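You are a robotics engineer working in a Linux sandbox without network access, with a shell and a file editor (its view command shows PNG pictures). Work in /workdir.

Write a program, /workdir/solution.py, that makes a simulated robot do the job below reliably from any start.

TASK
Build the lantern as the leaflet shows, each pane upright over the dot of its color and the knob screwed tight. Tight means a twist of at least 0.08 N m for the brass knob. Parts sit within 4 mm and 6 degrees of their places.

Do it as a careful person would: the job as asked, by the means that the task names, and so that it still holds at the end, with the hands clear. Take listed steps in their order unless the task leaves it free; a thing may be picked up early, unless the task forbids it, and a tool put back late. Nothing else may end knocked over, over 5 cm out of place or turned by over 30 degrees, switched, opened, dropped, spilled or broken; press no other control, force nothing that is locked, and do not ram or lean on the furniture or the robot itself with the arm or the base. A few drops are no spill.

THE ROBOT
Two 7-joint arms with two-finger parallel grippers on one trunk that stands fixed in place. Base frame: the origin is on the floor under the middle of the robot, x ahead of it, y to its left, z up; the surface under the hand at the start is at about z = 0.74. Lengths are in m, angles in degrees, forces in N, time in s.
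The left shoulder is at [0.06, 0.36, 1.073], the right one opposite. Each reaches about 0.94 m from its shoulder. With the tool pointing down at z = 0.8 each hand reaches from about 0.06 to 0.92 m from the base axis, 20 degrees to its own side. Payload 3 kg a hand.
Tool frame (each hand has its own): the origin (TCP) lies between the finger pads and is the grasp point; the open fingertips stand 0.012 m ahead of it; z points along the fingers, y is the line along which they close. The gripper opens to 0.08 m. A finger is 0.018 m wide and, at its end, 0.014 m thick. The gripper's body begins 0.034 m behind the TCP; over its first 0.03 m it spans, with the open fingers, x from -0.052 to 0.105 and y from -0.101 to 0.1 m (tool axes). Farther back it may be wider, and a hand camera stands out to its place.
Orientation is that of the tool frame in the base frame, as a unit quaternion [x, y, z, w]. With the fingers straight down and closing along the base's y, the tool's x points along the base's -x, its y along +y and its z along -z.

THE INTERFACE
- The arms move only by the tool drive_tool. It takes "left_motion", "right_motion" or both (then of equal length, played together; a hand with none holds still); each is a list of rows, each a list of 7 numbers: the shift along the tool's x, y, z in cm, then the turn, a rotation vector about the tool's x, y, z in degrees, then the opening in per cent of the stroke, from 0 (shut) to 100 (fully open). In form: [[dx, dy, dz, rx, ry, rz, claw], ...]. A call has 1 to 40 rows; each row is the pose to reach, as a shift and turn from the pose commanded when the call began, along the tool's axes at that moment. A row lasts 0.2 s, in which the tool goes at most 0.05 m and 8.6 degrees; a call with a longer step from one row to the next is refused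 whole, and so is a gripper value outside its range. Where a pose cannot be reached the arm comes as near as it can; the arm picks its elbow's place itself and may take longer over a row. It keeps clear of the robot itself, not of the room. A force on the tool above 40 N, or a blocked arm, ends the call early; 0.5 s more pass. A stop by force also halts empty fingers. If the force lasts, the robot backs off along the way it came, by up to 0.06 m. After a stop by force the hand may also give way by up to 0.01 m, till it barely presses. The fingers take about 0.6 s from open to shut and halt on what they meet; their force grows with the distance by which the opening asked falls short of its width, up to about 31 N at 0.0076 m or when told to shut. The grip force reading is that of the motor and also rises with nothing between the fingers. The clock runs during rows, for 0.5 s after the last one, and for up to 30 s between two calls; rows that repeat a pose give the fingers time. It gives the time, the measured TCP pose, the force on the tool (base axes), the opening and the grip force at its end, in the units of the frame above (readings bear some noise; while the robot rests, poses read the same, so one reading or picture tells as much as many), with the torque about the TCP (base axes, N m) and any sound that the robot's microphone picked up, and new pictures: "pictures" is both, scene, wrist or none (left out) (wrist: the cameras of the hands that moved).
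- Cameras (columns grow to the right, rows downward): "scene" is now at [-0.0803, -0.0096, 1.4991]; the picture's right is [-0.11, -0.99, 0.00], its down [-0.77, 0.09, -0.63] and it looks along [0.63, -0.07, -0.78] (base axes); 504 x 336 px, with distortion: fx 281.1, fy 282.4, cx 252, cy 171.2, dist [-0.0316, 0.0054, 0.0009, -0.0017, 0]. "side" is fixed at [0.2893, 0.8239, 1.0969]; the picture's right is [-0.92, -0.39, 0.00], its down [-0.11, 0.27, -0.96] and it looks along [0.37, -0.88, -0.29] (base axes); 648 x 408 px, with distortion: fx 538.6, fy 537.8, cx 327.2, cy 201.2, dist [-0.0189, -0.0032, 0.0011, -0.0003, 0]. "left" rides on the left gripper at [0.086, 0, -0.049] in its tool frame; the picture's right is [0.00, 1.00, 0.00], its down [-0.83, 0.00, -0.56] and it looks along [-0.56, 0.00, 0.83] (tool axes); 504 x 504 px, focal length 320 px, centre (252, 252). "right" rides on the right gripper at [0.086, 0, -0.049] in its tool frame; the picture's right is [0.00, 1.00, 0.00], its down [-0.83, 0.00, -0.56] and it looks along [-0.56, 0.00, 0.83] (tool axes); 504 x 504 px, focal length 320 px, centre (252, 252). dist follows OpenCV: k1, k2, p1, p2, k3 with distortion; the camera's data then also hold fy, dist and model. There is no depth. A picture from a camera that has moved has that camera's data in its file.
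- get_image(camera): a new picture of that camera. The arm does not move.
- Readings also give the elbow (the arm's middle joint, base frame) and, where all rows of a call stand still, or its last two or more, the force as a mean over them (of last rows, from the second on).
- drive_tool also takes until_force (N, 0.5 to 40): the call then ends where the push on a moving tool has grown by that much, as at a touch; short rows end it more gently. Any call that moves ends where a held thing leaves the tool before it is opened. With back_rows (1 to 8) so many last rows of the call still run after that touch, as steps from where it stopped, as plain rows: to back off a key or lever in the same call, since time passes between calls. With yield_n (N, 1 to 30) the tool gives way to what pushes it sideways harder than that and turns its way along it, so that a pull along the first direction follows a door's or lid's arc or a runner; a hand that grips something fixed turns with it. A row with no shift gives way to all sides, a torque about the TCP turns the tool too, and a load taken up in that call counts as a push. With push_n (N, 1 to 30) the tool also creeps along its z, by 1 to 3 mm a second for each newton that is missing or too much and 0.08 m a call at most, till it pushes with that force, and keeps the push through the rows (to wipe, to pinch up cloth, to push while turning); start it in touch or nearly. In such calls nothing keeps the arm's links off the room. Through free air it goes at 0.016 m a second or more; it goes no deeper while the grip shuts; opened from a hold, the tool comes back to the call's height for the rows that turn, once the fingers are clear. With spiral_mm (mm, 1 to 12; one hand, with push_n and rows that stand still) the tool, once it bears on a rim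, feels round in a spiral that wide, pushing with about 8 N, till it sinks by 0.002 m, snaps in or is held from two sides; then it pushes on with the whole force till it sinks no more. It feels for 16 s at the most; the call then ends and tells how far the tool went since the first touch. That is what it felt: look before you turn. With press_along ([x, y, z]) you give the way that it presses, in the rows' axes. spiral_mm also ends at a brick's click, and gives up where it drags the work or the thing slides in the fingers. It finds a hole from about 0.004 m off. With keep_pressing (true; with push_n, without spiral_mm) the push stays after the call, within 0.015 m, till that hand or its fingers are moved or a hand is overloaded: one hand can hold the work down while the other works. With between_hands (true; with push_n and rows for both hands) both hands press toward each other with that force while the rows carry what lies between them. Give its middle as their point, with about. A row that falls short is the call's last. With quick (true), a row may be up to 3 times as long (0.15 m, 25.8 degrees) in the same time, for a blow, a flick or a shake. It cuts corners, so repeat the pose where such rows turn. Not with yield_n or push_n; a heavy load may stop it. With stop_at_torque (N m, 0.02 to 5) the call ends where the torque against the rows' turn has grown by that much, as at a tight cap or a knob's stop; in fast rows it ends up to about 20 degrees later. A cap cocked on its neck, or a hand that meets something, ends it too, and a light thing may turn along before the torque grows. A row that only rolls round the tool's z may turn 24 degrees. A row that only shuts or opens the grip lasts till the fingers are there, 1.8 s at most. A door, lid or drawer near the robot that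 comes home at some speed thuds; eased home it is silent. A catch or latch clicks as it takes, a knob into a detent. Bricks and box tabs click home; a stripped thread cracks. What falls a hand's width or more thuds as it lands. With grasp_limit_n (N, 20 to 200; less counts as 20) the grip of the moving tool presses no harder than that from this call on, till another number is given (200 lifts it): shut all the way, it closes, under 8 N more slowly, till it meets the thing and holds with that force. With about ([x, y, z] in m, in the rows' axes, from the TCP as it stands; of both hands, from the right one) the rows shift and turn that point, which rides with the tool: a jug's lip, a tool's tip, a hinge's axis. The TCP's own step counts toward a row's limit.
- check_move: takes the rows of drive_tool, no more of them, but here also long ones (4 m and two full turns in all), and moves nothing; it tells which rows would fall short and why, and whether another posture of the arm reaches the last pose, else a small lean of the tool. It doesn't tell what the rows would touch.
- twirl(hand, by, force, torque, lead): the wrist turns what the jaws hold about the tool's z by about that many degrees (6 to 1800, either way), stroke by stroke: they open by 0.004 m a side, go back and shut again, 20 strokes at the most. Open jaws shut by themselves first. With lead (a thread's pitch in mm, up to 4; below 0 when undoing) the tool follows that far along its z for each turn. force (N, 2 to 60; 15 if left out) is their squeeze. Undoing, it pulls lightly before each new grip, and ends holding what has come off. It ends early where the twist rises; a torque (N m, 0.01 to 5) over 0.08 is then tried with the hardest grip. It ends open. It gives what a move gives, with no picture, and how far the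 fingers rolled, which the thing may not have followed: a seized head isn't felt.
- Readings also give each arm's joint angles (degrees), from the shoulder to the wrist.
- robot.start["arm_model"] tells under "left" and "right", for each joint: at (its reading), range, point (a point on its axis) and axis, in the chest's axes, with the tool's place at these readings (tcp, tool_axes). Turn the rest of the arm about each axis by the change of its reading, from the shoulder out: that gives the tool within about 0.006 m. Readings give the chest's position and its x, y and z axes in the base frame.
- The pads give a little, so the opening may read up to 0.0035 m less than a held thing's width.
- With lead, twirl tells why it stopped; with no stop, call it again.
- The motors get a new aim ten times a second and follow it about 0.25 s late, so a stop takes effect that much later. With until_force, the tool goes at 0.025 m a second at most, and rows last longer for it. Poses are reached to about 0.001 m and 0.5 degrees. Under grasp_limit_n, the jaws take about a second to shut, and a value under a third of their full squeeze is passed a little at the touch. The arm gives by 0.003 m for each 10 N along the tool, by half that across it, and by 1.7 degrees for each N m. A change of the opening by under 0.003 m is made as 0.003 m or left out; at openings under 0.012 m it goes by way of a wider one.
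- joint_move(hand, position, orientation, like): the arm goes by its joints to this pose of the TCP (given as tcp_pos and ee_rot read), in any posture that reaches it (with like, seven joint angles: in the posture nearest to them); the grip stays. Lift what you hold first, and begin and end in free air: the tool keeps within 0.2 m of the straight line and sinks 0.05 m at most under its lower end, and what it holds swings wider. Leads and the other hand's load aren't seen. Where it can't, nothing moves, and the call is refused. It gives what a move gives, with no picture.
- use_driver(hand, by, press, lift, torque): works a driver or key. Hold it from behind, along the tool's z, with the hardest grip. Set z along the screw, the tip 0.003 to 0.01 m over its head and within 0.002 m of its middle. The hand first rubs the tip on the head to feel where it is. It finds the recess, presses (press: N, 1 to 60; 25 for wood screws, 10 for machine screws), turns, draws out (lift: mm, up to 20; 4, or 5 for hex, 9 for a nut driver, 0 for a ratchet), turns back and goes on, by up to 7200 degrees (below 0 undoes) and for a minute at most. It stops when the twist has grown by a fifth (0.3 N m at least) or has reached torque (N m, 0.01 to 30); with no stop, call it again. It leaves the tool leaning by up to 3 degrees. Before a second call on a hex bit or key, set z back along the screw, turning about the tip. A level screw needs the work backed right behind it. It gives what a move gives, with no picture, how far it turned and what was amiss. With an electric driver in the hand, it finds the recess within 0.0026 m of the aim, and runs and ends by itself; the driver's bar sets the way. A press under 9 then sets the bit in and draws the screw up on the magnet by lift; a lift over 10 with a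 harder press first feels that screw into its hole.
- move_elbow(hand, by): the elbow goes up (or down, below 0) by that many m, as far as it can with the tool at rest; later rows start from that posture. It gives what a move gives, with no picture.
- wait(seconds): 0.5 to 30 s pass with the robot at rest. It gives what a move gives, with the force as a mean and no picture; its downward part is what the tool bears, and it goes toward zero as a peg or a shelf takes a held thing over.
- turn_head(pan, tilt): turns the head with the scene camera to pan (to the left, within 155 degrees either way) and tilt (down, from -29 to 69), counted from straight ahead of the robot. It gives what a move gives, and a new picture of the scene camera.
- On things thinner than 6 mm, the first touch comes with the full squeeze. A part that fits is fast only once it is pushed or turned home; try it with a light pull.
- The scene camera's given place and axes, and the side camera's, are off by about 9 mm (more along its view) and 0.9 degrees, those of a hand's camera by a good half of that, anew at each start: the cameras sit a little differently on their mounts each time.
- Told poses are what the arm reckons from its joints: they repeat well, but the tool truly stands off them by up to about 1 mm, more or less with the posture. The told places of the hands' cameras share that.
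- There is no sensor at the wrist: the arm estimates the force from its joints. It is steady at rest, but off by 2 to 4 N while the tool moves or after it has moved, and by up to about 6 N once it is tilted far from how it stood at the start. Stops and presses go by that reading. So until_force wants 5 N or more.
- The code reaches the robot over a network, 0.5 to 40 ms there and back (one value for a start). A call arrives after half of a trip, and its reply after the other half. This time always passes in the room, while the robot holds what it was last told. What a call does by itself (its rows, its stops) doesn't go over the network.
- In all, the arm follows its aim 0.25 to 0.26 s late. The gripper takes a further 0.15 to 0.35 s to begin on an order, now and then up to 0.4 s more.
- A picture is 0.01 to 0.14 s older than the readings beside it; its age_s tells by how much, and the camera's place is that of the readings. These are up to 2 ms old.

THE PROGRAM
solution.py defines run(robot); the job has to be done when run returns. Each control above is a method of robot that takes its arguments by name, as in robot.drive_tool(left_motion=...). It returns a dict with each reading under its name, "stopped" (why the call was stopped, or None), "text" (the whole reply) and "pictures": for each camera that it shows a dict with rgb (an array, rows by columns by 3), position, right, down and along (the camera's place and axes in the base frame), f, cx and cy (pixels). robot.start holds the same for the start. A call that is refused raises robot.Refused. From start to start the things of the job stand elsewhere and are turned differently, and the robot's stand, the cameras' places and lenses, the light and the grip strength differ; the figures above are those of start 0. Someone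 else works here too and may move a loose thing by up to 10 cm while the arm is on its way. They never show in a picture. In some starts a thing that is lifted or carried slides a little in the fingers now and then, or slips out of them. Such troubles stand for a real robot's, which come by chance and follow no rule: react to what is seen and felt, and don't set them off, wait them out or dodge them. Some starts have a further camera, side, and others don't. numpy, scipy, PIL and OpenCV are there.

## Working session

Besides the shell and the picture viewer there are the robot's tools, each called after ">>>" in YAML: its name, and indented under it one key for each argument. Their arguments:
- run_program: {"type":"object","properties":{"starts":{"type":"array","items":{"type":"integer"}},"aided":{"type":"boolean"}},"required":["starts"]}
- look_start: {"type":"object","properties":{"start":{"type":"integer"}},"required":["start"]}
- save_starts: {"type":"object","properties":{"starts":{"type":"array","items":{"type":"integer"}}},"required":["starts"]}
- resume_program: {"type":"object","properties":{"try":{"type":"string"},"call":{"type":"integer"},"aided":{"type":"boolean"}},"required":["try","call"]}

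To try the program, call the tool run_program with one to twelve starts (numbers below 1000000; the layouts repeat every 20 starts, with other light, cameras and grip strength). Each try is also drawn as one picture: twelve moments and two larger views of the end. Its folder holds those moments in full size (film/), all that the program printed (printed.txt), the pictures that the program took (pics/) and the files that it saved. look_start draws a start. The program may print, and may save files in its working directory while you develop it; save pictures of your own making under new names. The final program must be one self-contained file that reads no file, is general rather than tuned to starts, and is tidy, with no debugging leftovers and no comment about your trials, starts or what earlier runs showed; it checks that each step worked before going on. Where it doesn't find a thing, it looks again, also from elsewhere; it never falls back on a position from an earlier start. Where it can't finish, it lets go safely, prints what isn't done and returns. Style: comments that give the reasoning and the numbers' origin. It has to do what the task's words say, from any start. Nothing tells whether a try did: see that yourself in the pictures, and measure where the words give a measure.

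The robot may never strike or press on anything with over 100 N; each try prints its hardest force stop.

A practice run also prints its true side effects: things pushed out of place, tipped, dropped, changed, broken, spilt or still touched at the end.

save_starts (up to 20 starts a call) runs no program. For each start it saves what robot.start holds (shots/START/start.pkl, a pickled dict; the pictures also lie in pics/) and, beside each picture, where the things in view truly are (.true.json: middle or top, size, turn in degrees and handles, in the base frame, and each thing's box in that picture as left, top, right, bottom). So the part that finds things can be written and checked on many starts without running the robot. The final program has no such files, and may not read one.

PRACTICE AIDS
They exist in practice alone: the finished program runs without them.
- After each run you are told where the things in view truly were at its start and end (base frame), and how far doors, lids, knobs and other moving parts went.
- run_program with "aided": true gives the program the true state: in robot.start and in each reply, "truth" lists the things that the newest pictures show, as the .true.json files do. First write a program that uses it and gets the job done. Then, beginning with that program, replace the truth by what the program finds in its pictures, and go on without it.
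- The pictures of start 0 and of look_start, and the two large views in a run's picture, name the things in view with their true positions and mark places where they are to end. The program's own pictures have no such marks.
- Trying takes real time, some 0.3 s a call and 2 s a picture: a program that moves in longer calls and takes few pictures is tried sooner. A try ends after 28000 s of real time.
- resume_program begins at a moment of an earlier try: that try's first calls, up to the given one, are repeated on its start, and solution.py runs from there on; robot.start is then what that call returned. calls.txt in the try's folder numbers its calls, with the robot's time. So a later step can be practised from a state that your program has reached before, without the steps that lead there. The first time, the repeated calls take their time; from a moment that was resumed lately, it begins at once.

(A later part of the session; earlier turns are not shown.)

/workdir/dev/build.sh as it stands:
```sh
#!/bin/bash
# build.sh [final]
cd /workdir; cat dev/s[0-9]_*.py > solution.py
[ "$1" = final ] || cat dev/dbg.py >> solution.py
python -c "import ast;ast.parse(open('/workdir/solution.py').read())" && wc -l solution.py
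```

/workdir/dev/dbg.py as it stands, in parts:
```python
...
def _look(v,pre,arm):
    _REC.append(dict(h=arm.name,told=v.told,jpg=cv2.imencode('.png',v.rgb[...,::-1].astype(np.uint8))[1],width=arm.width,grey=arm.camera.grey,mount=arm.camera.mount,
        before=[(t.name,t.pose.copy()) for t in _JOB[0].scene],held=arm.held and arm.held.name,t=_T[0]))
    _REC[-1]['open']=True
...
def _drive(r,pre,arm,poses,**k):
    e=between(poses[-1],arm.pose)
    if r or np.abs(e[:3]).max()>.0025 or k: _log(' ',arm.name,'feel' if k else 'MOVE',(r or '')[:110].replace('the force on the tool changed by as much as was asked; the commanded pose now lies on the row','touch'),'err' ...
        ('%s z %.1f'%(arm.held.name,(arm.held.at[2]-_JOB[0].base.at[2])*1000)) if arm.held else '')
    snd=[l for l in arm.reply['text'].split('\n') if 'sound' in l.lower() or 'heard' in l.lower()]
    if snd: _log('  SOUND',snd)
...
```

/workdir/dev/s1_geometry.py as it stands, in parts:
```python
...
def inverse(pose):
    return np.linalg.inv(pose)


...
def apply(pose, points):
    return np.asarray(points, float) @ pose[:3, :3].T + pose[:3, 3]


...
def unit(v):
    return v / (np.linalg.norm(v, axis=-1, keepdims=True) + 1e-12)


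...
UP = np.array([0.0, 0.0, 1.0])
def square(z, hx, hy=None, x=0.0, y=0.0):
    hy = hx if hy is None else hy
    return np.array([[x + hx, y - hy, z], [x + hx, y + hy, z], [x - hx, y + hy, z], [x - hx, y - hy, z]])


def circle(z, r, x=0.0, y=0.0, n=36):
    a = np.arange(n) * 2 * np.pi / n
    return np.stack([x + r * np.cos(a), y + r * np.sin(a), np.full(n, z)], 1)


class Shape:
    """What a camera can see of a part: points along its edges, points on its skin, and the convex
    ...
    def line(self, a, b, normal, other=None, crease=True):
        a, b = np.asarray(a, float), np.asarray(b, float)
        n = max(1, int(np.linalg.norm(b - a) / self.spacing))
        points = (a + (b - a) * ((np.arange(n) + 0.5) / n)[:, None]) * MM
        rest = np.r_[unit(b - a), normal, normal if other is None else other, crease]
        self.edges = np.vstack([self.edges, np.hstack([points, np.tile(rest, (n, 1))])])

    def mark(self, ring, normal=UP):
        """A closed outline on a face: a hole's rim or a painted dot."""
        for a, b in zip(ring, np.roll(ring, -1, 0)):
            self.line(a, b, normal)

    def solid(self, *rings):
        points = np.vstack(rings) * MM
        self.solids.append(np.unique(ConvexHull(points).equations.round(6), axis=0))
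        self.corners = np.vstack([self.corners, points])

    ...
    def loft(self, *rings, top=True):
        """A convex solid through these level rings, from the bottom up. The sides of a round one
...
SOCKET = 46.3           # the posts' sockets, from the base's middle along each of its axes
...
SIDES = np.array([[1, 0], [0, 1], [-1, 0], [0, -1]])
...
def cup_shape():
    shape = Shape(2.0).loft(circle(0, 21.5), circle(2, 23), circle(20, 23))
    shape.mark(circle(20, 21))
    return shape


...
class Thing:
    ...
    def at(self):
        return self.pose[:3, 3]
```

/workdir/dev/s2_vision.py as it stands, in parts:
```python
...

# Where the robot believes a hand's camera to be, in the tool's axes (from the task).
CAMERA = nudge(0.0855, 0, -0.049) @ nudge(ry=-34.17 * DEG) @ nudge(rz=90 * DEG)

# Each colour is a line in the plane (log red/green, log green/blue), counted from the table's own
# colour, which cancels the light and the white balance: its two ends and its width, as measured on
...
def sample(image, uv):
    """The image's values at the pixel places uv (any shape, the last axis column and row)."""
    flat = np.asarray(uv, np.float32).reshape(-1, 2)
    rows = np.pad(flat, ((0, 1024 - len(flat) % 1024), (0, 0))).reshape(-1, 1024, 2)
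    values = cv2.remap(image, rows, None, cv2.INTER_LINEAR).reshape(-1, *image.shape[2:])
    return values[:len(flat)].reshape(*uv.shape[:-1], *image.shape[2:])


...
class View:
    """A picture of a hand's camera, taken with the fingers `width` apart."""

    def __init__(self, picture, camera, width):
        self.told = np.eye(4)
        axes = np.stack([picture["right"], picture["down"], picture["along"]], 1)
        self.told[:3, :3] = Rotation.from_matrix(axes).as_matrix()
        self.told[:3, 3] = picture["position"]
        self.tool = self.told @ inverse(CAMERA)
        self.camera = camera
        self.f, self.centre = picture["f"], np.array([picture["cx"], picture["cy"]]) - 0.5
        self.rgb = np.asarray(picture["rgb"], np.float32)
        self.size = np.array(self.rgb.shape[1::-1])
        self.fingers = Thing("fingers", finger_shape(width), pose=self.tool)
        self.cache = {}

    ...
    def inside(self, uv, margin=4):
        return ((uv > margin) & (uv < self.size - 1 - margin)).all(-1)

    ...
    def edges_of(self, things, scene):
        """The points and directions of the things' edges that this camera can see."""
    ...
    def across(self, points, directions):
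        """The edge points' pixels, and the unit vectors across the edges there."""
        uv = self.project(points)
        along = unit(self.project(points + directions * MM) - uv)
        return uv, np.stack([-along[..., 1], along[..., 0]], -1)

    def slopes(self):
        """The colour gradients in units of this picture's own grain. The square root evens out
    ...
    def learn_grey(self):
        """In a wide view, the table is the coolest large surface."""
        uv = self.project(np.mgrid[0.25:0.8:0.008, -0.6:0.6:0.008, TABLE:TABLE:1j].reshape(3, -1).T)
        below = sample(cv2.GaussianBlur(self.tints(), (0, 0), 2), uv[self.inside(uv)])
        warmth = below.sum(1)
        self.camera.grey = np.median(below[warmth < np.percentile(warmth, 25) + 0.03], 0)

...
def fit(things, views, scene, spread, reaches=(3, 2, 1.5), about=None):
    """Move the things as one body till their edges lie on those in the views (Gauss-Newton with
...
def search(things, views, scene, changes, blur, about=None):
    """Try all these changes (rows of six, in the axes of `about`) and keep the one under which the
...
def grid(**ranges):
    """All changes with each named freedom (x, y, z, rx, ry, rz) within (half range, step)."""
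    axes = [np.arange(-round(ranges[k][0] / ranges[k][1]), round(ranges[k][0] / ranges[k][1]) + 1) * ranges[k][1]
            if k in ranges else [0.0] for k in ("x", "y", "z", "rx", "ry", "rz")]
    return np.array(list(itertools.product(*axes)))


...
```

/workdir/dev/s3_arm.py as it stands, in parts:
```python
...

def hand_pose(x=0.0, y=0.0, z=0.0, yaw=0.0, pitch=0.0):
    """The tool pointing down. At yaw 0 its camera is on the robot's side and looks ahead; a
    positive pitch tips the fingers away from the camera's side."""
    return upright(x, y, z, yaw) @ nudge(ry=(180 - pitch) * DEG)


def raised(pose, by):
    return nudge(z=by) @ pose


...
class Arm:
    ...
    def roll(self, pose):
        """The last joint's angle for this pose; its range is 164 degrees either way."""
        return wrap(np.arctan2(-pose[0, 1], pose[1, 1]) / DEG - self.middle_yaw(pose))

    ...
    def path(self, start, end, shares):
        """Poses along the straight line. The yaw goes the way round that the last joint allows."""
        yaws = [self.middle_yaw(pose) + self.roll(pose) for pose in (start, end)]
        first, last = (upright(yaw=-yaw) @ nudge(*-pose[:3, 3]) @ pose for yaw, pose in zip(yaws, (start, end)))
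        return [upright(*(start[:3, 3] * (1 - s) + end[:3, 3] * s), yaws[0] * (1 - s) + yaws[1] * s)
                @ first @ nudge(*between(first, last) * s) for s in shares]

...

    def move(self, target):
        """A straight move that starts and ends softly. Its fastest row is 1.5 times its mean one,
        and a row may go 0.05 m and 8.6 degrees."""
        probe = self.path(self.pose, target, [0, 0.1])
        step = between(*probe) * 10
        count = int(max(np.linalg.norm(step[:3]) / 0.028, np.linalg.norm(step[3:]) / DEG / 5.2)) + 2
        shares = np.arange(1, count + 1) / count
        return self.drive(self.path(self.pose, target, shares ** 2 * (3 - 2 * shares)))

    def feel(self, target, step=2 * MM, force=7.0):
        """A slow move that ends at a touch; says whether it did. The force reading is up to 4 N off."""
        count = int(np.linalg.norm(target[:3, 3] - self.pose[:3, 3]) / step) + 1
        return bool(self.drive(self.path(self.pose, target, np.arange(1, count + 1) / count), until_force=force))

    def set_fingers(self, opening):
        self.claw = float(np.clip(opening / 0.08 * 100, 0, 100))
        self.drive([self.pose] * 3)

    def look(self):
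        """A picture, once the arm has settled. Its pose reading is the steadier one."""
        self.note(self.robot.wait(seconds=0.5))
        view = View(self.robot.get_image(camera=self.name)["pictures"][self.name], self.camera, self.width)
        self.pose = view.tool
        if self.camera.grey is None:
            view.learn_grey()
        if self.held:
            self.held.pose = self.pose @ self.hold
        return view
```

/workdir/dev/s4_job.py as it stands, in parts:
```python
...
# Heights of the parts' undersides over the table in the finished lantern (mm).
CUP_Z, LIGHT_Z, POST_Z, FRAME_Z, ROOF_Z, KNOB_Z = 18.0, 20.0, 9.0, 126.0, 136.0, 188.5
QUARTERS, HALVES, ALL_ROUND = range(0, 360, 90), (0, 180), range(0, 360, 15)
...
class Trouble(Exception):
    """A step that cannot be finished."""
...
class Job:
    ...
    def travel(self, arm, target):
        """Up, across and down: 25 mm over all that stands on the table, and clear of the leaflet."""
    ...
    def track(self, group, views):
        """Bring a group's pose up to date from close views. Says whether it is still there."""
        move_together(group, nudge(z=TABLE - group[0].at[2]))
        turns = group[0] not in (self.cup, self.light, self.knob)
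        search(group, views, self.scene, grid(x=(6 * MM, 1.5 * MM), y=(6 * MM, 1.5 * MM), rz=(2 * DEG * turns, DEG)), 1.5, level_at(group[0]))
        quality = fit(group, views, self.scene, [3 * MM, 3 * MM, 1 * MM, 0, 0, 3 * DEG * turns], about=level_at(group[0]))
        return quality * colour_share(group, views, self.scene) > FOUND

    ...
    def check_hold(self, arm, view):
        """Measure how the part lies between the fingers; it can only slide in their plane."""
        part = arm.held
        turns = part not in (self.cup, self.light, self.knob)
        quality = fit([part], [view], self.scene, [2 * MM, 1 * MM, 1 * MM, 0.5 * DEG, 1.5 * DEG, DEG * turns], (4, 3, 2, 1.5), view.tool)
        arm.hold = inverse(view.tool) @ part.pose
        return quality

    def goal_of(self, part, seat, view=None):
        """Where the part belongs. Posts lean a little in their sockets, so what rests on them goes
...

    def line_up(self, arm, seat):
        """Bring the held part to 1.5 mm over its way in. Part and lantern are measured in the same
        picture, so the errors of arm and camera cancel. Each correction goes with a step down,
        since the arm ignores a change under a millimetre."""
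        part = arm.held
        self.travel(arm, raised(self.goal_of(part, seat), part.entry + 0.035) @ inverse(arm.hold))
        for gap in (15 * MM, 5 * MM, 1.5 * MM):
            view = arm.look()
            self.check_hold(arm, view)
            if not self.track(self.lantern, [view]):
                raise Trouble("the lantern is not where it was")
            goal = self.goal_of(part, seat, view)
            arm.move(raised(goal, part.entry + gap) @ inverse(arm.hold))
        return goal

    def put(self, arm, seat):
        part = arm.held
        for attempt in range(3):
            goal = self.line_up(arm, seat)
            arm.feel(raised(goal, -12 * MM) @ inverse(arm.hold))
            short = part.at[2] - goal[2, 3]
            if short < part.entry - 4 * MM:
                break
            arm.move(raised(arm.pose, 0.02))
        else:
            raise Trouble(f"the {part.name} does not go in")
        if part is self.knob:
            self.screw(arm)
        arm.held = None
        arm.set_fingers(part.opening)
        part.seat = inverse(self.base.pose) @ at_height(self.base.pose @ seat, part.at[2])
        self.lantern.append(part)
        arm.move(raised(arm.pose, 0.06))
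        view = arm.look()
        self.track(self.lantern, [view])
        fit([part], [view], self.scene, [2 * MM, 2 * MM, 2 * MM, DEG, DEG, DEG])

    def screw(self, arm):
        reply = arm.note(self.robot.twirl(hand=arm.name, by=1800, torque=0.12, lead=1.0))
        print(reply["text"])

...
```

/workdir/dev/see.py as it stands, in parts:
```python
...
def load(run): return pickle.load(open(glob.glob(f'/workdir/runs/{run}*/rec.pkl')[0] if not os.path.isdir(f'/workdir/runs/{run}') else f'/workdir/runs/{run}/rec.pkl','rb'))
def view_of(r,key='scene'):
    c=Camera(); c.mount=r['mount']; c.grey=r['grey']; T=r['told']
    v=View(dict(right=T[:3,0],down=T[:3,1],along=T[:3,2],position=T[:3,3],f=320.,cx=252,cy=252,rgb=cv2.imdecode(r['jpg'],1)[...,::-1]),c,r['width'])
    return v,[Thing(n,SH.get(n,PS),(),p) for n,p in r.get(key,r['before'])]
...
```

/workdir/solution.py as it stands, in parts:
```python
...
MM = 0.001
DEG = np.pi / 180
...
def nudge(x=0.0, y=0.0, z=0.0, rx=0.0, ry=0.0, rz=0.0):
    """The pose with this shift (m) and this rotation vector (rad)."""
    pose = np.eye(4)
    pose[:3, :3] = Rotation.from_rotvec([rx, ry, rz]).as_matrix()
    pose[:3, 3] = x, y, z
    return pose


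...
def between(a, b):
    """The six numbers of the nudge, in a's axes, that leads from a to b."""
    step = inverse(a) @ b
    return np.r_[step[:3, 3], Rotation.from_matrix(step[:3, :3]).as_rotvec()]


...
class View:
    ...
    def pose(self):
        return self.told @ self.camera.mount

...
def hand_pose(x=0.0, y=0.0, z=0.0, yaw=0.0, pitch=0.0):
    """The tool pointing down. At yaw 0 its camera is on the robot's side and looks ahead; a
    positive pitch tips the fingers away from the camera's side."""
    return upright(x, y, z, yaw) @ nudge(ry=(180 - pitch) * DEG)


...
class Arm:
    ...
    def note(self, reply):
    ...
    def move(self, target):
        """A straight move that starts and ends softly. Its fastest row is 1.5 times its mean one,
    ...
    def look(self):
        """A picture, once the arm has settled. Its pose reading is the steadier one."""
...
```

```bash
cd /workdir && cat > /tmp/n4.py <<'E'
exec(open('/workdir/dev/tools.py').read())
import json,re
fs=[f for f in sorted(glob.glob('/workdir/runs/009_start0/pics/*right.json')) if '000_' not in f]
P=np.array([json.load(open(f))['position'] for f in fs])[:25]*1000
L=open('/workdir/runs/009_start0/log.txt').read().split('\n')[:24]
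d=np.array([[float(x) for x in re.search(r' d \[(.*?)\]',l).group(1).split()] for l in L])
C=np.vstack([[0,0,0],np.cumsum(d,0)]); 
print(np.c_[C,P-P[0]-C][:14])
rng=np.random.default_rng(0); k=unit(rng.normal(size=(400000,3)))*rng.uniform(.7,1.5,(400000,1))
a=np.abs(np.exp(2j*np.pi*(P-P[0])@k.T).mean(0)); ok=np.abs((k[:,2]*4+.5)%1-.5)*0==0
for i in np.argsort(-a)[:6]: print(k[i],np.linalg.norm(k[i]).round(2),a[i].round(2))
E
python /tmp/n4.py
```

```text
[[ 0.    0.    0.    0.    0.    0.  ]
 [ 0.27 -0.46 12.   -0.57 -0.44 -0.5 ]
 [-0.65 -1.43  8.    0.15 -0.27 -0.5 ]
 [-0.02 -0.6   4.   -0.38 -0.   -0.1 ]
 [ 0.19 -0.14  0.   -0.29 -0.36  0.  ]
 [ 0.28  0.73 12.   -0.28  0.17 -0.3 ]
 [ 0.91 -0.26  8.   -0.31 -0.34  0.  ]
 [ 1.62 -1.19  4.   -0.02 -0.31  0.1 ]
 [ 2.08 -1.84  0.   -0.38  0.24 -0.3 ]
 [ 2.81 -1.76 12.   -0.31 -0.14 -0.2 ]
 [ 2.41 -1.91  8.    0.09  0.21  0.1 ]
 [ 1.47 -2.66  4.    0.03  0.46  0.3 ]
 [ 1.81 -2.37  0.    0.19  0.37 -0.1 ]
 [ 2.04 -2.6  12.   -0.74  0.4   0.1 ]]
[-0.13 -0.2   0.86] 0.89 0.62
[-0.11 -0.2   0.86] 0.89 0.62
[-0.13 -0.22  0.86] 0.9 0.62
[ 0.13  0.19 -0.87] 0.9 0.62
[ 0.12  0.22 -0.86] 0.89 0.62
[-0.14 -0.17  1.11] 1.13 0.62
```

```bash
cd /workdir && cat dev/s[0-3]_*.py > solution.py; cat >> solution.py <<'E'

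def run(robot):
    np.set_printoptions(suppress=True,precision=2,linewidth=200)
    arm=Arm(robot,'right'); rng=np.random.default_rng(0)
    arm.move(hand_pose(.6,-.05,.98,60))
    arm.look(); C=arm.pose; C0=C
    out=[]
    def rows(ps,**k): 
        return robot.drive_tool(right_motion=[[*(between(C,p)*np.repeat([100,1/DEG],3)).tolist(),100] for p in ps],**k)
    for mode,ds,kw in (('x',[(.2,0,0)]*14+[(-.2,0,0)]*14,{}),('y',[(0,.2,0)]*14+[(0,-.2,0)]*14,{}),('z',[(0,0,.2)]*14,{}),('xz',[(.2,0,3),(.2,0,-3)]*7,{}),('xuf',[(.2,0,0)]*14,dict(until_force=8))):
        for d in ds:
            T=nudge(*np.array(d)*MM)@C
            r=rows([T,T,T],**kw); C=T; arm.note(r)
            out.append('%s cmd %s read %s'%(mode,(C-C0)[:3,3]*1000,(arm.pose[:3,3]-[.6,-.05,.98])*1000))
    open('log.txt','w').write('\n'.join(out))
E
```

```text
(no output)
```

>>> run_program:
  starts: [0]

```text
start 0: the program ran to its end; ended at 114 s after 101 calls; force stops 0; side effects: none; picture: runs/010_start0/film.png
truly, at the start (base frame, m): lantern base middle [0.643, 0.018, 0.752], turned -62.0 degrees; brass cup middle [0.412, -0.093, 0.75], turned 155.0 degrees; battery tea light middle [0.493, 0.027, 0.763], turned -83.0 degrees; grooved post middle [0.65, 0.375, 0.807], turned -108.0 degrees; grooved post middle [0.634, 0.327, 0.807], turned 162.0 degrees; grooved post middle [0.619, 0.28, 0.807], turned -108.0 degrees; grooved post middle [0.603, 0.232, 0.807], turned 162.0 degrees; red heart pane middle [0.625, -0.19, 0.794], turned -118.0 degrees; yellow star pane middle [0.554, -0.152, 0.794], turned -118.0 degrees; green fir pane middle [0.66, -0.209, 0.794], turned -118.0 degrees; blue flower pane middle [0.589, -0.171, 0.794], turned -118.0 degrees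; top frame middle [0.442, 0.209, 0.749], turned 10.0 degrees; copper roof middle [0.521, -0.434, 0.771], turned 78.0 degrees; brass knob middle [0.453, -0.338, 0.755], turned -110.0 degrees; post block middle [0.627, 0.304, 0.75], turned -108.0 degrees; pane block middle [0.607, -0.181, 0.749], turned -118.0 degrees
truly, at the end (base frame, m): lantern base middle [0.643, 0.018, 0.752], turned -62.0 degrees; brass cup middle [0.412, -0.093, 0.75], turned 155.0 degrees; battery tea light middle [0.493, 0.027, 0.763], turned -83.0 degrees; grooved post middle [0.65, 0.375, 0.807], turned -108.0 degrees; grooved post middle [0.634, 0.327, 0.807], turned 162.0 degrees; grooved post middle [0.619, 0.28, 0.807], turned -108.0 degrees; grooved post middle [0.603, 0.232, 0.807], turned 162.0 degrees; red heart pane middle [0.625, -0.19, 0.794], turned -118.0 degrees; yellow star pane middle [0.554, -0.152, 0.794], turned -118.0 degrees; green fir pane middle [0.66, -0.209, 0.794], turned -118.0 degrees; blue flower pane middle [0.589, -0.171, 0.794], turned -118.0 degrees; top frame middle [0.442, 0.209, 0.749], turned 10.0 degrees; copper roof middle [0.521, -0.434, 0.771], turned 78.0 degrees; brass knob middle [0.453, -0.338, 0.755], turned -110.0 degrees; pane block middle [0.607, -0.181, 0.749], turned -118.0 degrees; post block middle [0.627, 0.304, 0.75], turned -108.0 degrees
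```

```bash
cd /workdir && python - <<'E'
import re,numpy as np
np.set_printoptions(suppress=True,precision=1,linewidth=220)
D={}
for l in open('runs/010_start0/log.txt'):
    m=re.match(r'(\w+) cmd \[(.*)\] read \[(.*)\]',l); D.setdefault(m[1],[]).append([float(x) for x in (m[2]+' '+m[3]).split()])
for k,v in D.items():
    v=np.array(v); print(k); 
    for c in ('xyz'.index(k[0]),3,4,5): print('  ',' '.join('%4.1f'%x for x in v[:,c]))
E
```

```text
x
    0.2  0.4  0.6  0.8  1.0  1.2  1.4  1.6  1.8  2.0  2.2  2.4  2.6  2.8  2.6  2.4  2.2  2.0  1.8  1.6  1.4  1.2  1.0  0.8  0.6  0.4  0.2  0.0
    0.4  0.4  1.5  1.5  1.5  1.5  1.5  2.4  2.4  2.4  2.4  3.3  3.3  3.3  3.3  3.3  3.3  2.0  2.0  2.0  2.0  2.0  1.3  1.3  1.3  1.3  0.8  0.6
    0.2  0.2 -0.1  0.0  0.0  0.0  0.0 -0.1 -0.2 -0.2 -0.2 -0.1  0.0  0.0  0.0  0.0  0.0 -0.1 -0.1 -0.1 -0.1 -0.1  0.1  0.1  0.1  0.1  0.0 -0.1
    0.3  0.3  0.2  0.2  0.2  0.2  0.2  0.1  0.1  0.1  0.1  0.0  0.0  0.0  0.0  0.0  0.0  0.4  0.3  0.3  0.3  0.3  0.5  0.4  0.4  0.4  0.3  0.0
y
    0.2  0.4  0.6  0.8  1.0  1.2  1.4  1.6  1.8  2.0  2.2  2.4  2.6  2.8  2.6  2.4  2.2  2.0  1.8  1.6  1.4  1.2  1.0  0.8  0.6  0.4  0.2  0.0
    0.7  0.6  0.7  0.9  0.9  0.9  0.9  0.5  0.5  0.6  0.6  0.6  0.6  0.6  0.6  0.6  0.6  0.6  0.6  0.4  0.4  0.4  0.4  0.4  0.3  0.3  0.3  0.3
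   -0.1 -0.1 -0.1  0.9  0.9  0.9  0.9  1.3  1.3  2.5  2.5  2.4  2.5  3.5  3.4  2.3  2.3  2.3  2.3  1.4  1.5  1.5  1.5  1.5  0.5  0.5  0.5  0.5
    0.0  0.0  0.0 -0.1 -0.1 -0.1 -0.1 -0.1 -0.2 -0.2 -0.2 -0.2 -0.2 -0.1  0.0  0.2  0.2  0.2  0.2  0.0  0.0  0.0  0.0  0.0  0.1  0.1  0.1  0.1
z
    0.2  0.4  0.6  0.8  1.0  1.2  1.4  1.6  1.8  2.0  2.2  2.4  2.6  2.8
    0.3  0.3  0.3  0.1  0.2  0.2  0.2  0.2  0.2  0.2  0.3  0.3  0.3  0.3
    0.5  0.5  0.5  0.1  0.0  0.2  0.2  0.2  0.2  0.2  0.1  0.1  0.1  0.1
    0.1  0.1  0.1  0.6  0.6  1.6  1.6  1.6  1.6  1.6  2.4  2.4  2.4  2.4
xz
    0.2  0.4  0.6  0.8  1.0  1.2  1.4  1.6  1.8  2.0  2.2  2.4  2.6  2.8
    0.1  0.7  0.8  1.8  1.7  1.5  1.4  2.4  2.5  2.4  2.2  2.9  2.9  3.7
   -0.2  0.3  0.0  0.0  0.1  0.1 -0.1  0.0 -0.1 -0.4 -0.1 -0.1 -0.1  0.0
    6.0  3.0  5.9  2.8  5.5  2.4  5.9  2.7  5.8  2.8  5.6  2.8  6.0  3.0
xuf
    3.0  3.2  3.4  3.6  3.8  4.0  4.2  4.4  4.6  4.8  5.0  5.2  5.4  5.6
    3.7  3.7  3.7  4.8  4.7  4.7  4.7  4.7  5.6  5.6  5.6  5.6  6.6  6.6
    0.0  0.0  0.0 -0.3 -0.3 -0.3 -0.3 -0.3 -0.5 -0.5 -0.5 -0.5 -0.7 -0.7
    3.0  3.0  3.0  2.7  2.7  2.7  2.7  2.7  3.0  3.1  3.1  3.1  3.0  3.1
```

```bash
cd /workdir && cat > /tmp/d.py <<'E'
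__name__='x'; exec(open('/workdir/dev/see.py').read())
def scan(views,make,vals,name):
    sc=[]
    for d in vals:
        tot=[]
        for v,pose,scene in views:
            sh=Shape(1.0); make(sh,d); t=Thing('t',sh,(),pose); p,dr=v.edges_of([t],scene)
            if len(p)<3: continue
            uv,n=v.across(p,dr); gx,gy=(sample(g,uv) for g in v.slopes()); tot.append(np.linalg.norm(gx*n[:,:1]+gy*n[:,1:],axis=1))
        sc.append(np.concatenate(tot).mean())
    print(name,' '.join('%.1f:%.1f'%(a,b) for a,b in zip(vals,sc)))
V=[]
for run,ids in (('008_start0',(14,17,20)),('008_start2',(14,17,20))):
    rec=load(run)
    for i in ids:
        v,sc=view_of(rec[i]); V.append((v,sc[0].pose,[t for t in sc if t.name=='cup'],sc))
def far(v,pose,ring):
    # only the points whose line of sight passes the opening
    return ring
for v,pose,scene,_ in V[::3]:
    eye=apply(inverse(pose),v.pose[:3,3])/MM
    def rec_(sh,d):
        ring=circle(24-d,23.4,n=120); top=ring+(eye-ring)*(d/(eye[2]-ring[:,2]))[:,None]
        for a,b,t in zip(ring,np.roll(ring,-1,0),top):
            if np.hypot(*t[:2])<23.4-.3*d: sh.line(a,b,UP)
    scan([(v,pose,scene)],rec_,np.arange(2,10,.5),'recess')
    def sock(sh,d):
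        for x,y in SIDES:
            c=np.array([x-y,x+y])*SOCKET; sq=square(24-d,9.2,x=c[0],y=c[1])
            for a,b in zip(sq,np.roll(sq,-1,0)):
                for s in np.arange(0,1,.1):
                    p=a+(b-a)*s; t=p+(eye-p)*d/(eye[2]-p[2])
                    if np.abs(t[:2]-c).max()<8.2: sh.line(p,p+(b-a)*.1,UP)
    scan([(v,pose,scene)],sock,np.arange(8,21,1.),'socket')
E
python /tmp/d.py;  python dev/see.py 008_start2 3 500 13:cup 14:150,240,220 14:150,240,220:n
```

```text
recess 2.0:5.1 2.5:4.1 3.0:5.1 3.5:4.5 4.0:3.8 4.5:5.6 5.0:11.9 5.5:16.9 6.0:13.3 6.5:8.2 7.0:5.2 7.5:5.0 8.0:5.6 8.5:5.9 9.0:5.8 9.5:5.6
socket 8.0:3.8 9.0:3.6 10.0:3.1 11.0:3.8 12.0:3.9 13.0:4.3 14.0:5.1 15.0:8.0 16.0:8.6 17.0:6.5 18.0:2.9 19.0:2.5 20.0:2.6
recess 2.0:8.0 2.5:5.8 3.0:4.3 3.5:3.7 4.0:4.1 4.5:8.0 5.0:13.6 5.5:14.9 6.0:12.2 6.5:7.7 7.0:5.5 7.5:5.0 8.0:5.5 8.5:5.9 9.0:6.1 9.5:6.1
socket 8.0:4.9 9.0:5.1 10.0:5.3 11.0:5.5 12.0:5.4 13.0:5.7 14.0:6.7 15.0:8.9 16.0:11.8 17.0:11.5 18.0:11.4 19.0:4.1 20.0:2.2
```

View /tmp/a.png

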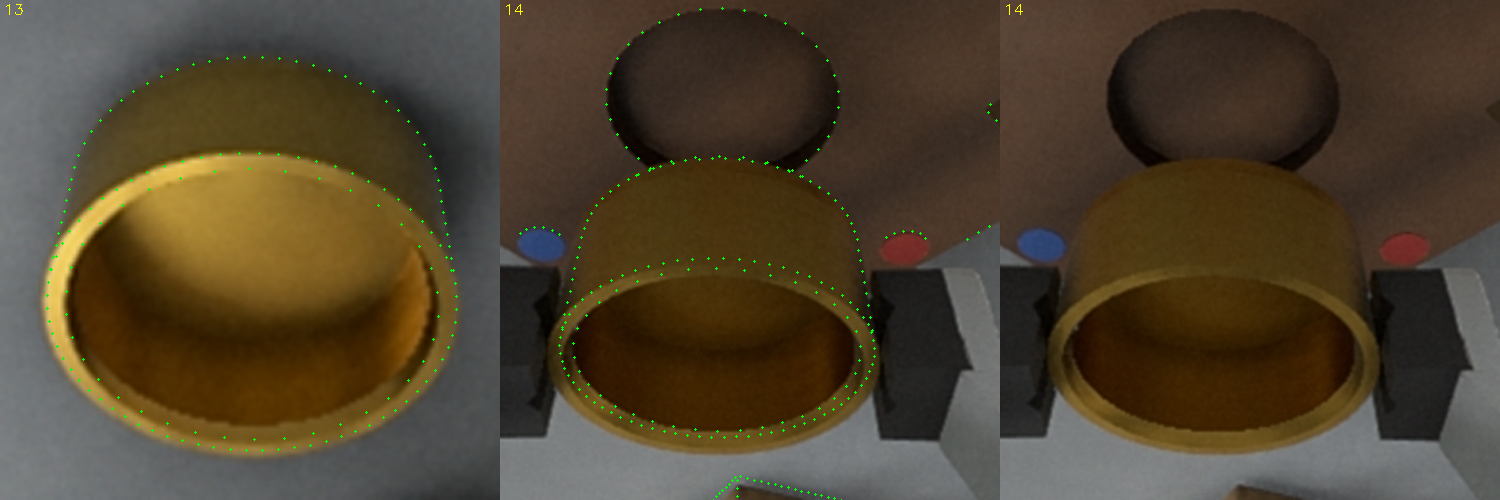

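```bash
cd /workdir && sed -n 1,32p runs/008_start2/log.txt | cut -c1-170
```

```text
   7.0 #0   left MOVE  err [1.9 0.6 -3.5][0.00 -0.23 0.23] F [2.6, 1.4, -0.9] w 0.0799 
  21.2 #2   locate base 0.93 [0.457 -0.010 0.748] -49
  21.2 #2     fit leaflet 1 0.98 [0.2 -1.8 -0.0][0.00 0.00 0.14]
  43.3 #6 calibrate 0.6 [-2.3 -1.8 9.6][0.04 0.43 0.28]
  53.9 #7   locate base 0.92 [0.469 -0.011 0.724] -49
  56.6 #7   left MOVE  err [3.5 0.8 -4.0][-0.21 0.06 -0.14] F [2.7, 2.7, 1.6] w 0.0799 
  60.2 #8   left MOVE  err [3.0 0.3 -2.8][-0.23 -0.05 -0.03] F [0.7, 3.8, 0.0] w 0.0799 
  65.1 #9   left MOVE  err [0.3 2.3 -4.4][0.10 0.05 -0.05] F [2.4, 1.5, 3.0] w 0.0799 
  73.2 #10   left MOVE  err [-0.3 -1.6 -3.0][0.09 -0.07 -0.14] F [1.1, 2.3, 1.2] w 0.0799 
  75.1 #11 calibrate 0.6 [2.1 -4.6 -18.8][0.06 -0.00 -0.33]
  75.1 #11     fit leaflet 1 0.80 [0.6 -0.5 -0.0][0.00 0.00 -0.25]
  75.1 #11   locate post block 0.71 [0.518 0.264 0.740] -91
  75.1 #11   locate pane block 0.61 [0.491 -0.306 0.740] 61
  75.1 #11   locate top frame 0.95 [0.355 0.338 0.740] -46
  75.1 #11   locate roof 0.88 [0.415 -0.543 0.740] -43
  75.1 #11   locate cup 0.50 [0.293 0.055 0.740] 0
  75.1 #11   locate tea light 0.90 [0.301 -0.026 0.740] 0
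  75.1 #11   locate knob 0.66 [0.304 -0.169 0.740] 0
  75.1 #11 TAKE cup left roll -7 [0.293 0.055 0.740]
  84.0 #11   left MOVE  err [3.1 -0.8 -3.4][-0.05 0.14 0.50] F [1.6, 0.5, 0.9] w 0.0619 
  88.3 #12     fit cup 1 0.94 [-0.0 0.6 1.5][0.00 0.00 0.00]
  88.3 #12    track cup True colour 0.66 [-0.0 2.1 1.5][0.00 0.00 0.00]
  89.4 #12   left MOVE  err [2.0 -0.6 -3.5][0.16 -0.02 0.37] F [2.3, 2.4, 0.5] w 0.0619 
  90.4 #13     fit cup 1 0.71 [0.1 -0.0 0.8][0.00 0.00 0.00]
  90.4 #13    track cup True colour 0.66 [0.1 -0.0 -0.7][0.00 0.00 0.00]
  91.4 #13   left MOVE  err [3.0 -0.2 -4.1][-0.39 0.13 -0.05] F [0.5, 1.4, 1.2] w 0.0619 
  93.1 #13   left feel  err [0.0 -0.5 0.8][0.18 0.14 -0.21] F [2.4, 2.1, 2.0] w 0.0619 
  94.6 #13   fingers 0 0.0464 39.9
  94.6 #13  took True [0.6 -0.2 0.6][-0.02 -0.16 -0.05]
 101.1 #14     fit cup 1 0.56 [-0.3 0.0 0.3][0.47 -0.18 -0.00]
 101.1 #14    hold 0.5636363636363636 [-0.3 0.0 0.3][0.47 -0.18 -0.00] w 0.0464
 101.1 #14     fit base 1 0.81 [-0.2 0.3 0.8][0.00 0.00 0.01]
```

```bash
cd /workdir && python - <<'E'
s=open('dev/s2_vision.py').read()
s=s.replace('''# Where the robot believes a hand's camera to be, in the tool's axes (from the task).
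CAMERA = nudge(0.0855, 0, -0.049) @ nudge(ry=-34.17 * DEG) @ nudge(rz=90 * DEG)

''','')
s=s.replace('''    """A picture of a hand's camera, taken with the fingers `width` apart."""

    def __init__(self, picture, camera, width):''','''    """A picture of a hand's camera, taken with the tool at `tool` and its fingers `width` apart."""

    def __init__(self, picture, camera, tool, width):''')
s=s.replace("        self.tool = self.told @ inverse(CAMERA)\n","")
s=s.replace("pose=self.tool)","pose=tool)")
open('dev/s2_vision.py','w').write(s)

g=open('dev/s1_geometry.py').read()
g=g.replace('''    shape = Shape(2.0).loft(circle(0, 21.5), circle(2, 23), circle(20, 23))
    shape.mark(circle(20, 21))
    return shape''','''    """The rim is chamfered inside. Only what lies under that chamfer hides anything."""
    shape = Shape(2.0).loft(circle(0, 21.5), circle(2, 23), circle(20, 23))
    shape.mark(circle(20, 21))
    throat = circle(18, 19.5)
    for a, b in zip(throat, np.roll(throat, -1, 0)):
        inward = -unit((a + b) * [1, 1, 0])
        shape.line(a, b, inward)
    shape.solids = []
    shape.solid(circle(0, 21.5), circle(2, 23), circle(18, 23))
    return shape''')
open('dev/s1_geometry.py','w').write(g)

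a=open('dev/s3_arm.py').read()
a=a.replace('''def hand_pose(''','''# About where a hand's camera is, in the tool's axes (from the task): good for aiming it.
CAMERA = nudge(0.086, 0, -0.049) @ nudge(ry=-34 * DEG) @ nudge(rz=90 * DEG)

# The arm takes up its aim in whole millimetres and half degrees, along and about the base's axes.
NOTCH = np.repeat([1 * MM, 0.5 * DEG], 3)


def hand_pose(''',1)
a=a.replace('''    def move(self, target):''','''    def notched(self, target, extra=((0,) * 6,)):
        """Poses near the target, one for each extra step, that lie whole notches from this one.
        The arm makes such a step truly; any other it rounds in a way that cannot be foreseen."""
        here, turned = nudge(*self.pose[:3, 3]), nudge(*-self.pose[:3, 3]) @ self.pose
        step = np.round(between(here, target @ inverse(turned)) / NOTCH) * NOTCH
        return [here @ nudge(*(step + more)) @ turned for more in extra]

    def move(self, target):''')
a=a.replace('''        probe = self.path(self.pose, target, [0, 0.1])''','''        target = self.notched(target)[0]
        probe = self.path(self.pose, target, [0, 0.1])''')
a=a.replace('''        count = int(np.linalg.norm(target[:3, 3] - self.pose[:3, 3]) / step) + 1''','''        target = self.notched(target)[0]
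        count = int(np.linalg.norm(target[:3, 3] - self.pose[:3, 3]) / step) + 1''')
i=a.index("    def look(self):")
a=a[:i]+'''    def look(self):
        """A picture, once the arm has settled."""
        self.note(self.robot.wait(seconds=0.5))
        view = View(self.robot.get_image(camera=self.name)["pictures"][self.name], self.camera, self.pose, self.width)
        if self.camera.grey is None:
            view.learn_grey()
        return view
'''
open('dev/s3_arm.py','w').write(a)

j=open('dev/s4_job.py').read()
j=j.replace("CUP_Z, LIGHT_Z, POST_Z, FRAME_Z, ROOF_Z, KNOB_Z = 18.0, 20.0, 9.0, 126.0, 136.0, 188.5","CUP_Z, LIGHT_Z, POST_Z, FRAME_Z, ROOF_Z, KNOB_Z = 18.5, 21.0, 8.0, 125.0, 135.0, 187.5")
j=j.replace('''(4, 3, 2, 1.5), view.tool)
        arm.hold = inverse(view.tool) @ part.pose
        return quality''','''(4, 3, 2, 1.5), arm.pose)
        arm.hold = inverse(arm.pose) @ part.pose
        return quality''')
i=j.index("    def line_up"); k=j.index("    def screw")
j=j[:i]+'''    def line_up(self, arm, seat):
        """Bring the held part to 3 mm over its way in. Part and lantern are measured in the same
        picture, so the errors of arm and camera cancel."""
        part = arm.held
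        # How far it may be off, in its own axes: a pane has only 0.6 mm to either side.
        play = np.array([2.0, 0.25, 2.0, 1.5, 2.0, 0.4] if part in self.panes else [0.6, 0.6, 2.0, 0.6, 0.6, 1.0]) * np.repeat([MM, DEG], 3)
        nearby = grid(x=(2 * MM, MM), y=(2 * MM, MM), rx=(NOTCH[3], NOTCH[3]), ry=(NOTCH[3], NOTCH[3]))
        self.travel(arm, raised(self.goal_of(part, seat), part.entry + 0.035) @ inverse(arm.hold))
        for gap in [15 * MM] + [3 * MM] * 5:
            view = arm.look()
            self.check_hold(arm, view)
            if not self.track(self.lantern, [view]):
                raise Trouble("the lantern is not where it was")
            goal = self.goal_of(part, seat, view)
            over = raised(goal, part.entry + gap)

            def miss(tool):
                return np.linalg.norm(between(over, tool @ arm.hold) / play)

            best = min(arm.notched(over @ inverse(arm.hold), nearby), key=miss)
            if miss(arm.pose) < max(1.2, miss(best) + 0.4):
                break
            arm.move(best)
        return goal

    def put(self, arm, seat):
        part = arm.held
        for attempt in range(3):
            goal = self.line_up(arm, seat)
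            above = part.at[2] - goal[2, 3]
            if part is self.cup:
                arm.feel(raised(arm.pose, part.entry - 1 * MM - above), 1 * MM)
                break
            if not arm.feel(raised(arm.pose, -11 * MM), 1 * MM):
                arm.feel(raised(goal, -10 * MM) @ inverse(arm.hold))
            short = part.at[2] - goal[2, 3]
            if short < part.entry - 4 * MM:
                break
            arm.move(raised(arm.pose, 0.02))
        else:
            raise Trouble(f"the {part.name} does not go in")
        if part is self.knob:
            self.screw(arm)
        arm.held = None
        arm.set_fingers(part.opening)
        if part is self.cup:
            part.pose = goal
        part.seat = seat
        self.lantern.append(part)
        arm.move(raised(arm.pose, 0.06))
        view = arm.look()
        self.track(self.lantern, [view])
        fit([part], [view], self.scene, [2 * MM, 2 * MM, 2 * MM, DEG, DEG, DEG], (4, 3, 2, 1.5))

'''+j[k:]
open('dev/s4_job.py','w').write(j)
d=open('dev/dbg.py').read()
d=d.replace("told=v.told,","told=v.told,tool=arm.pose,f=v.f,")
d=d.replace(""".replace('the force on the tool changed by as much as was asked; the commanded pose now lies on the row','touch')""","").replace("(r or '')[:110]","(r or '').split('; the comm')[0].replace('the force on the tool changed by as much as was asked','touch')[:150]")
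open('dev/dbg.py','w').write(d)
e=open('dev/see.py').read()
e=e.replace("f=320.","f=r['f']").replace(",c,r['width'])",",c,r['tool'],r['width'])")
open('dev/see.py','w').write(e)
E
dev/build.sh
```

```text
1164 solution.py
```

>>> run_program:
  starts: [0,2]

```text
start 0: the program ran to its end; ended at 411 s after 314 calls; force stops 0; side effects: lantern fir is still touched; picture: runs/011_start0/film.png
truly, at the start (base frame, m): lantern base middle [0.643, 0.018, 0.752], turned -62.0 degrees; brass cup middle [0.412, -0.093, 0.75], turned 155.0 degrees; battery tea light middle [0.493, 0.027, 0.763], turned -83.0 degrees; grooved post middle [0.65, 0.375, 0.807], turned -108.0 degrees; grooved post middle [0.634, 0.327, 0.807], turned 162.0 degrees; grooved post middle [0.619, 0.28, 0.807], turned -108.0 degrees; grooved post middle [0.603, 0.232, 0.807], turned 162.0 degrees; red heart pane middle [0.625, -0.19, 0.794], turned -118.0 degrees; yellow star pane middle [0.554, -0.152, 0.794], turned -118.0 degrees; green fir pane middle [0.66, -0.209, 0.794], turned -118.0 degrees; blue flower pane middle [0.589, -0.171, 0.794], turned -118.0 degrees; top frame middle [0.442, 0.209, 0.749], turned 10.0 degrees; copper roof middle [0.521, -0.434, 0.771], turned 78.0 degrees; brass knob middle [0.453, -0.338, 0.755], turned -110.0 degrees; post block middle [0.627, 0.304, 0.75], turned -108.0 degrees; pane block middle [0.607, -0.181, 0.749], turned -118.0 degrees
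truly, at the end (base frame, m): lantern base middle [0.644, 0.017, 0.752], turned -62.0 degrees; brass cup middle [0.644, 0.017, 0.768], turned 155.0 degrees; battery tea light middle [0.645, 0.016, 0.785], turned -70.0 degrees; grooved post middle [0.625, -0.045, 0.809], turned 28.0 degrees; grooved post middle [0.663, 0.079, 0.809], turned -152.0 degrees; grooved post middle [0.706, -0.002, 0.809], turned 118.0 degrees; grooved post middle [0.582, 0.036, 0.809], turned -62.0 degrees; red heart pane middle [0.625, -0.19, 0.794], turned -118.0 degrees; yellow star pane middle [0.554, -0.152, 0.794], turned -118.0 degrees; green fir pane middle [0.683, 0.042, 0.941], turned -62.0 degrees; blue flower pane middle [0.589, -0.171, 0.794], turned -118.0 degrees; top frame middle [0.442, 0.209, 0.749], turned 10.0 degrees; copper roof middle [0.521, -0.434, 0.771], turned 78.0 degrees; brass knob middle [0.453, -0.338, 0.755], turned -110.0 degrees; leaflet middle [0.879, -0.038, 0.873], turned -96.0 degrees; pane block middle [0.607, -0.181, 0.749], turned -118.0 degrees
Not finished: the green pane does not go in

start 2: the program ran to its end; ended at 283 s after 216 calls; force stops 0; side effects: none; picture: runs/011_start2/film.png
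truly, at the start (base frame, m): lantern base middle [0.457, -0.008, 0.752], turned 41.0 degrees; brass cup middle [0.292, 0.056, 0.75], turned -4.0 degrees; battery tea light middle [0.3, -0.025, 0.763], turned -176.0 degrees; grooved post middle [0.518, 0.341, 0.807], turned -91.0 degrees; grooved post middle [0.517, 0.291, 0.807], turned 179.0 degrees; grooved post middle [0.516, 0.241, 0.807], turned -91.0 degrees; grooved post middle [0.515, 0.191, 0.807], turned 179.0 degrees; red heart pane middle [0.508, -0.314, 0.794], turned -119.0 degrees; yellow star pane middle [0.438, -0.275, 0.794], turned -119.0 degrees; green fir pane middle [0.543, -0.333, 0.794], turned -119.0 degrees; blue flower pane middle [0.473, -0.295, 0.794], turned -119.0 degrees; top frame middle [0.354, 0.339, 0.749], turned -136.0 degrees; copper roof middle [0.415, -0.541, 0.771], turned 47.0 degrees; brass knob middle [0.303, -0.168, 0.755], turned -156.0 degrees; pane block middle [0.491, -0.304, 0.749], turned -119.0 degrees; post block middle [0.517, 0.266, 0.75], turned -91.0 degrees
truly, at the end (base frame, m): lantern base middle [0.457, -0.009, 0.752], turned 41.0 degrees; brass cup middle [0.457, -0.009, 0.77], turned 7.0 degrees; battery tea light middle [0.456, -0.008, 0.787], turned 164.0 degrees; grooved post middle [0.541, 0.115, 0.765], turned 163.0 degrees; grooved post middle [0.522, -0.014, 0.809], turned 131.0 degrees; grooved post middle [0.516, 0.24, 0.807], turned -92.0 degrees; grooved post middle [0.452, -0.074, 0.809], turned 41.0 degrees; red heart pane middle [0.508, -0.314, 0.794], turned -119.0 degrees; yellow star pane middle [0.438, -0.275, 0.794], turned -119.0 degrees; green fir pane middle [0.543, -0.333, 0.794], turned -119.0 degrees; blue flower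 pane middle [0.473, -0.295, 0.794], turned -119.0 degrees; top frame middle [0.354, 0.339, 0.749], turned -136.0 degrees; copper roof middle [0.415, -0.541, 0.771], turned 47.0 degrees; brass knob middle [0.303, -0.168, 0.755], turned -156.0 degrees; post block middle [0.517, 0.265, 0.75], turned -91.0 degrees; leaflet middle [0.763, 0.066, 0.873], turned -85.0 degrees
Not finished: the left arm was stopped on its way
```

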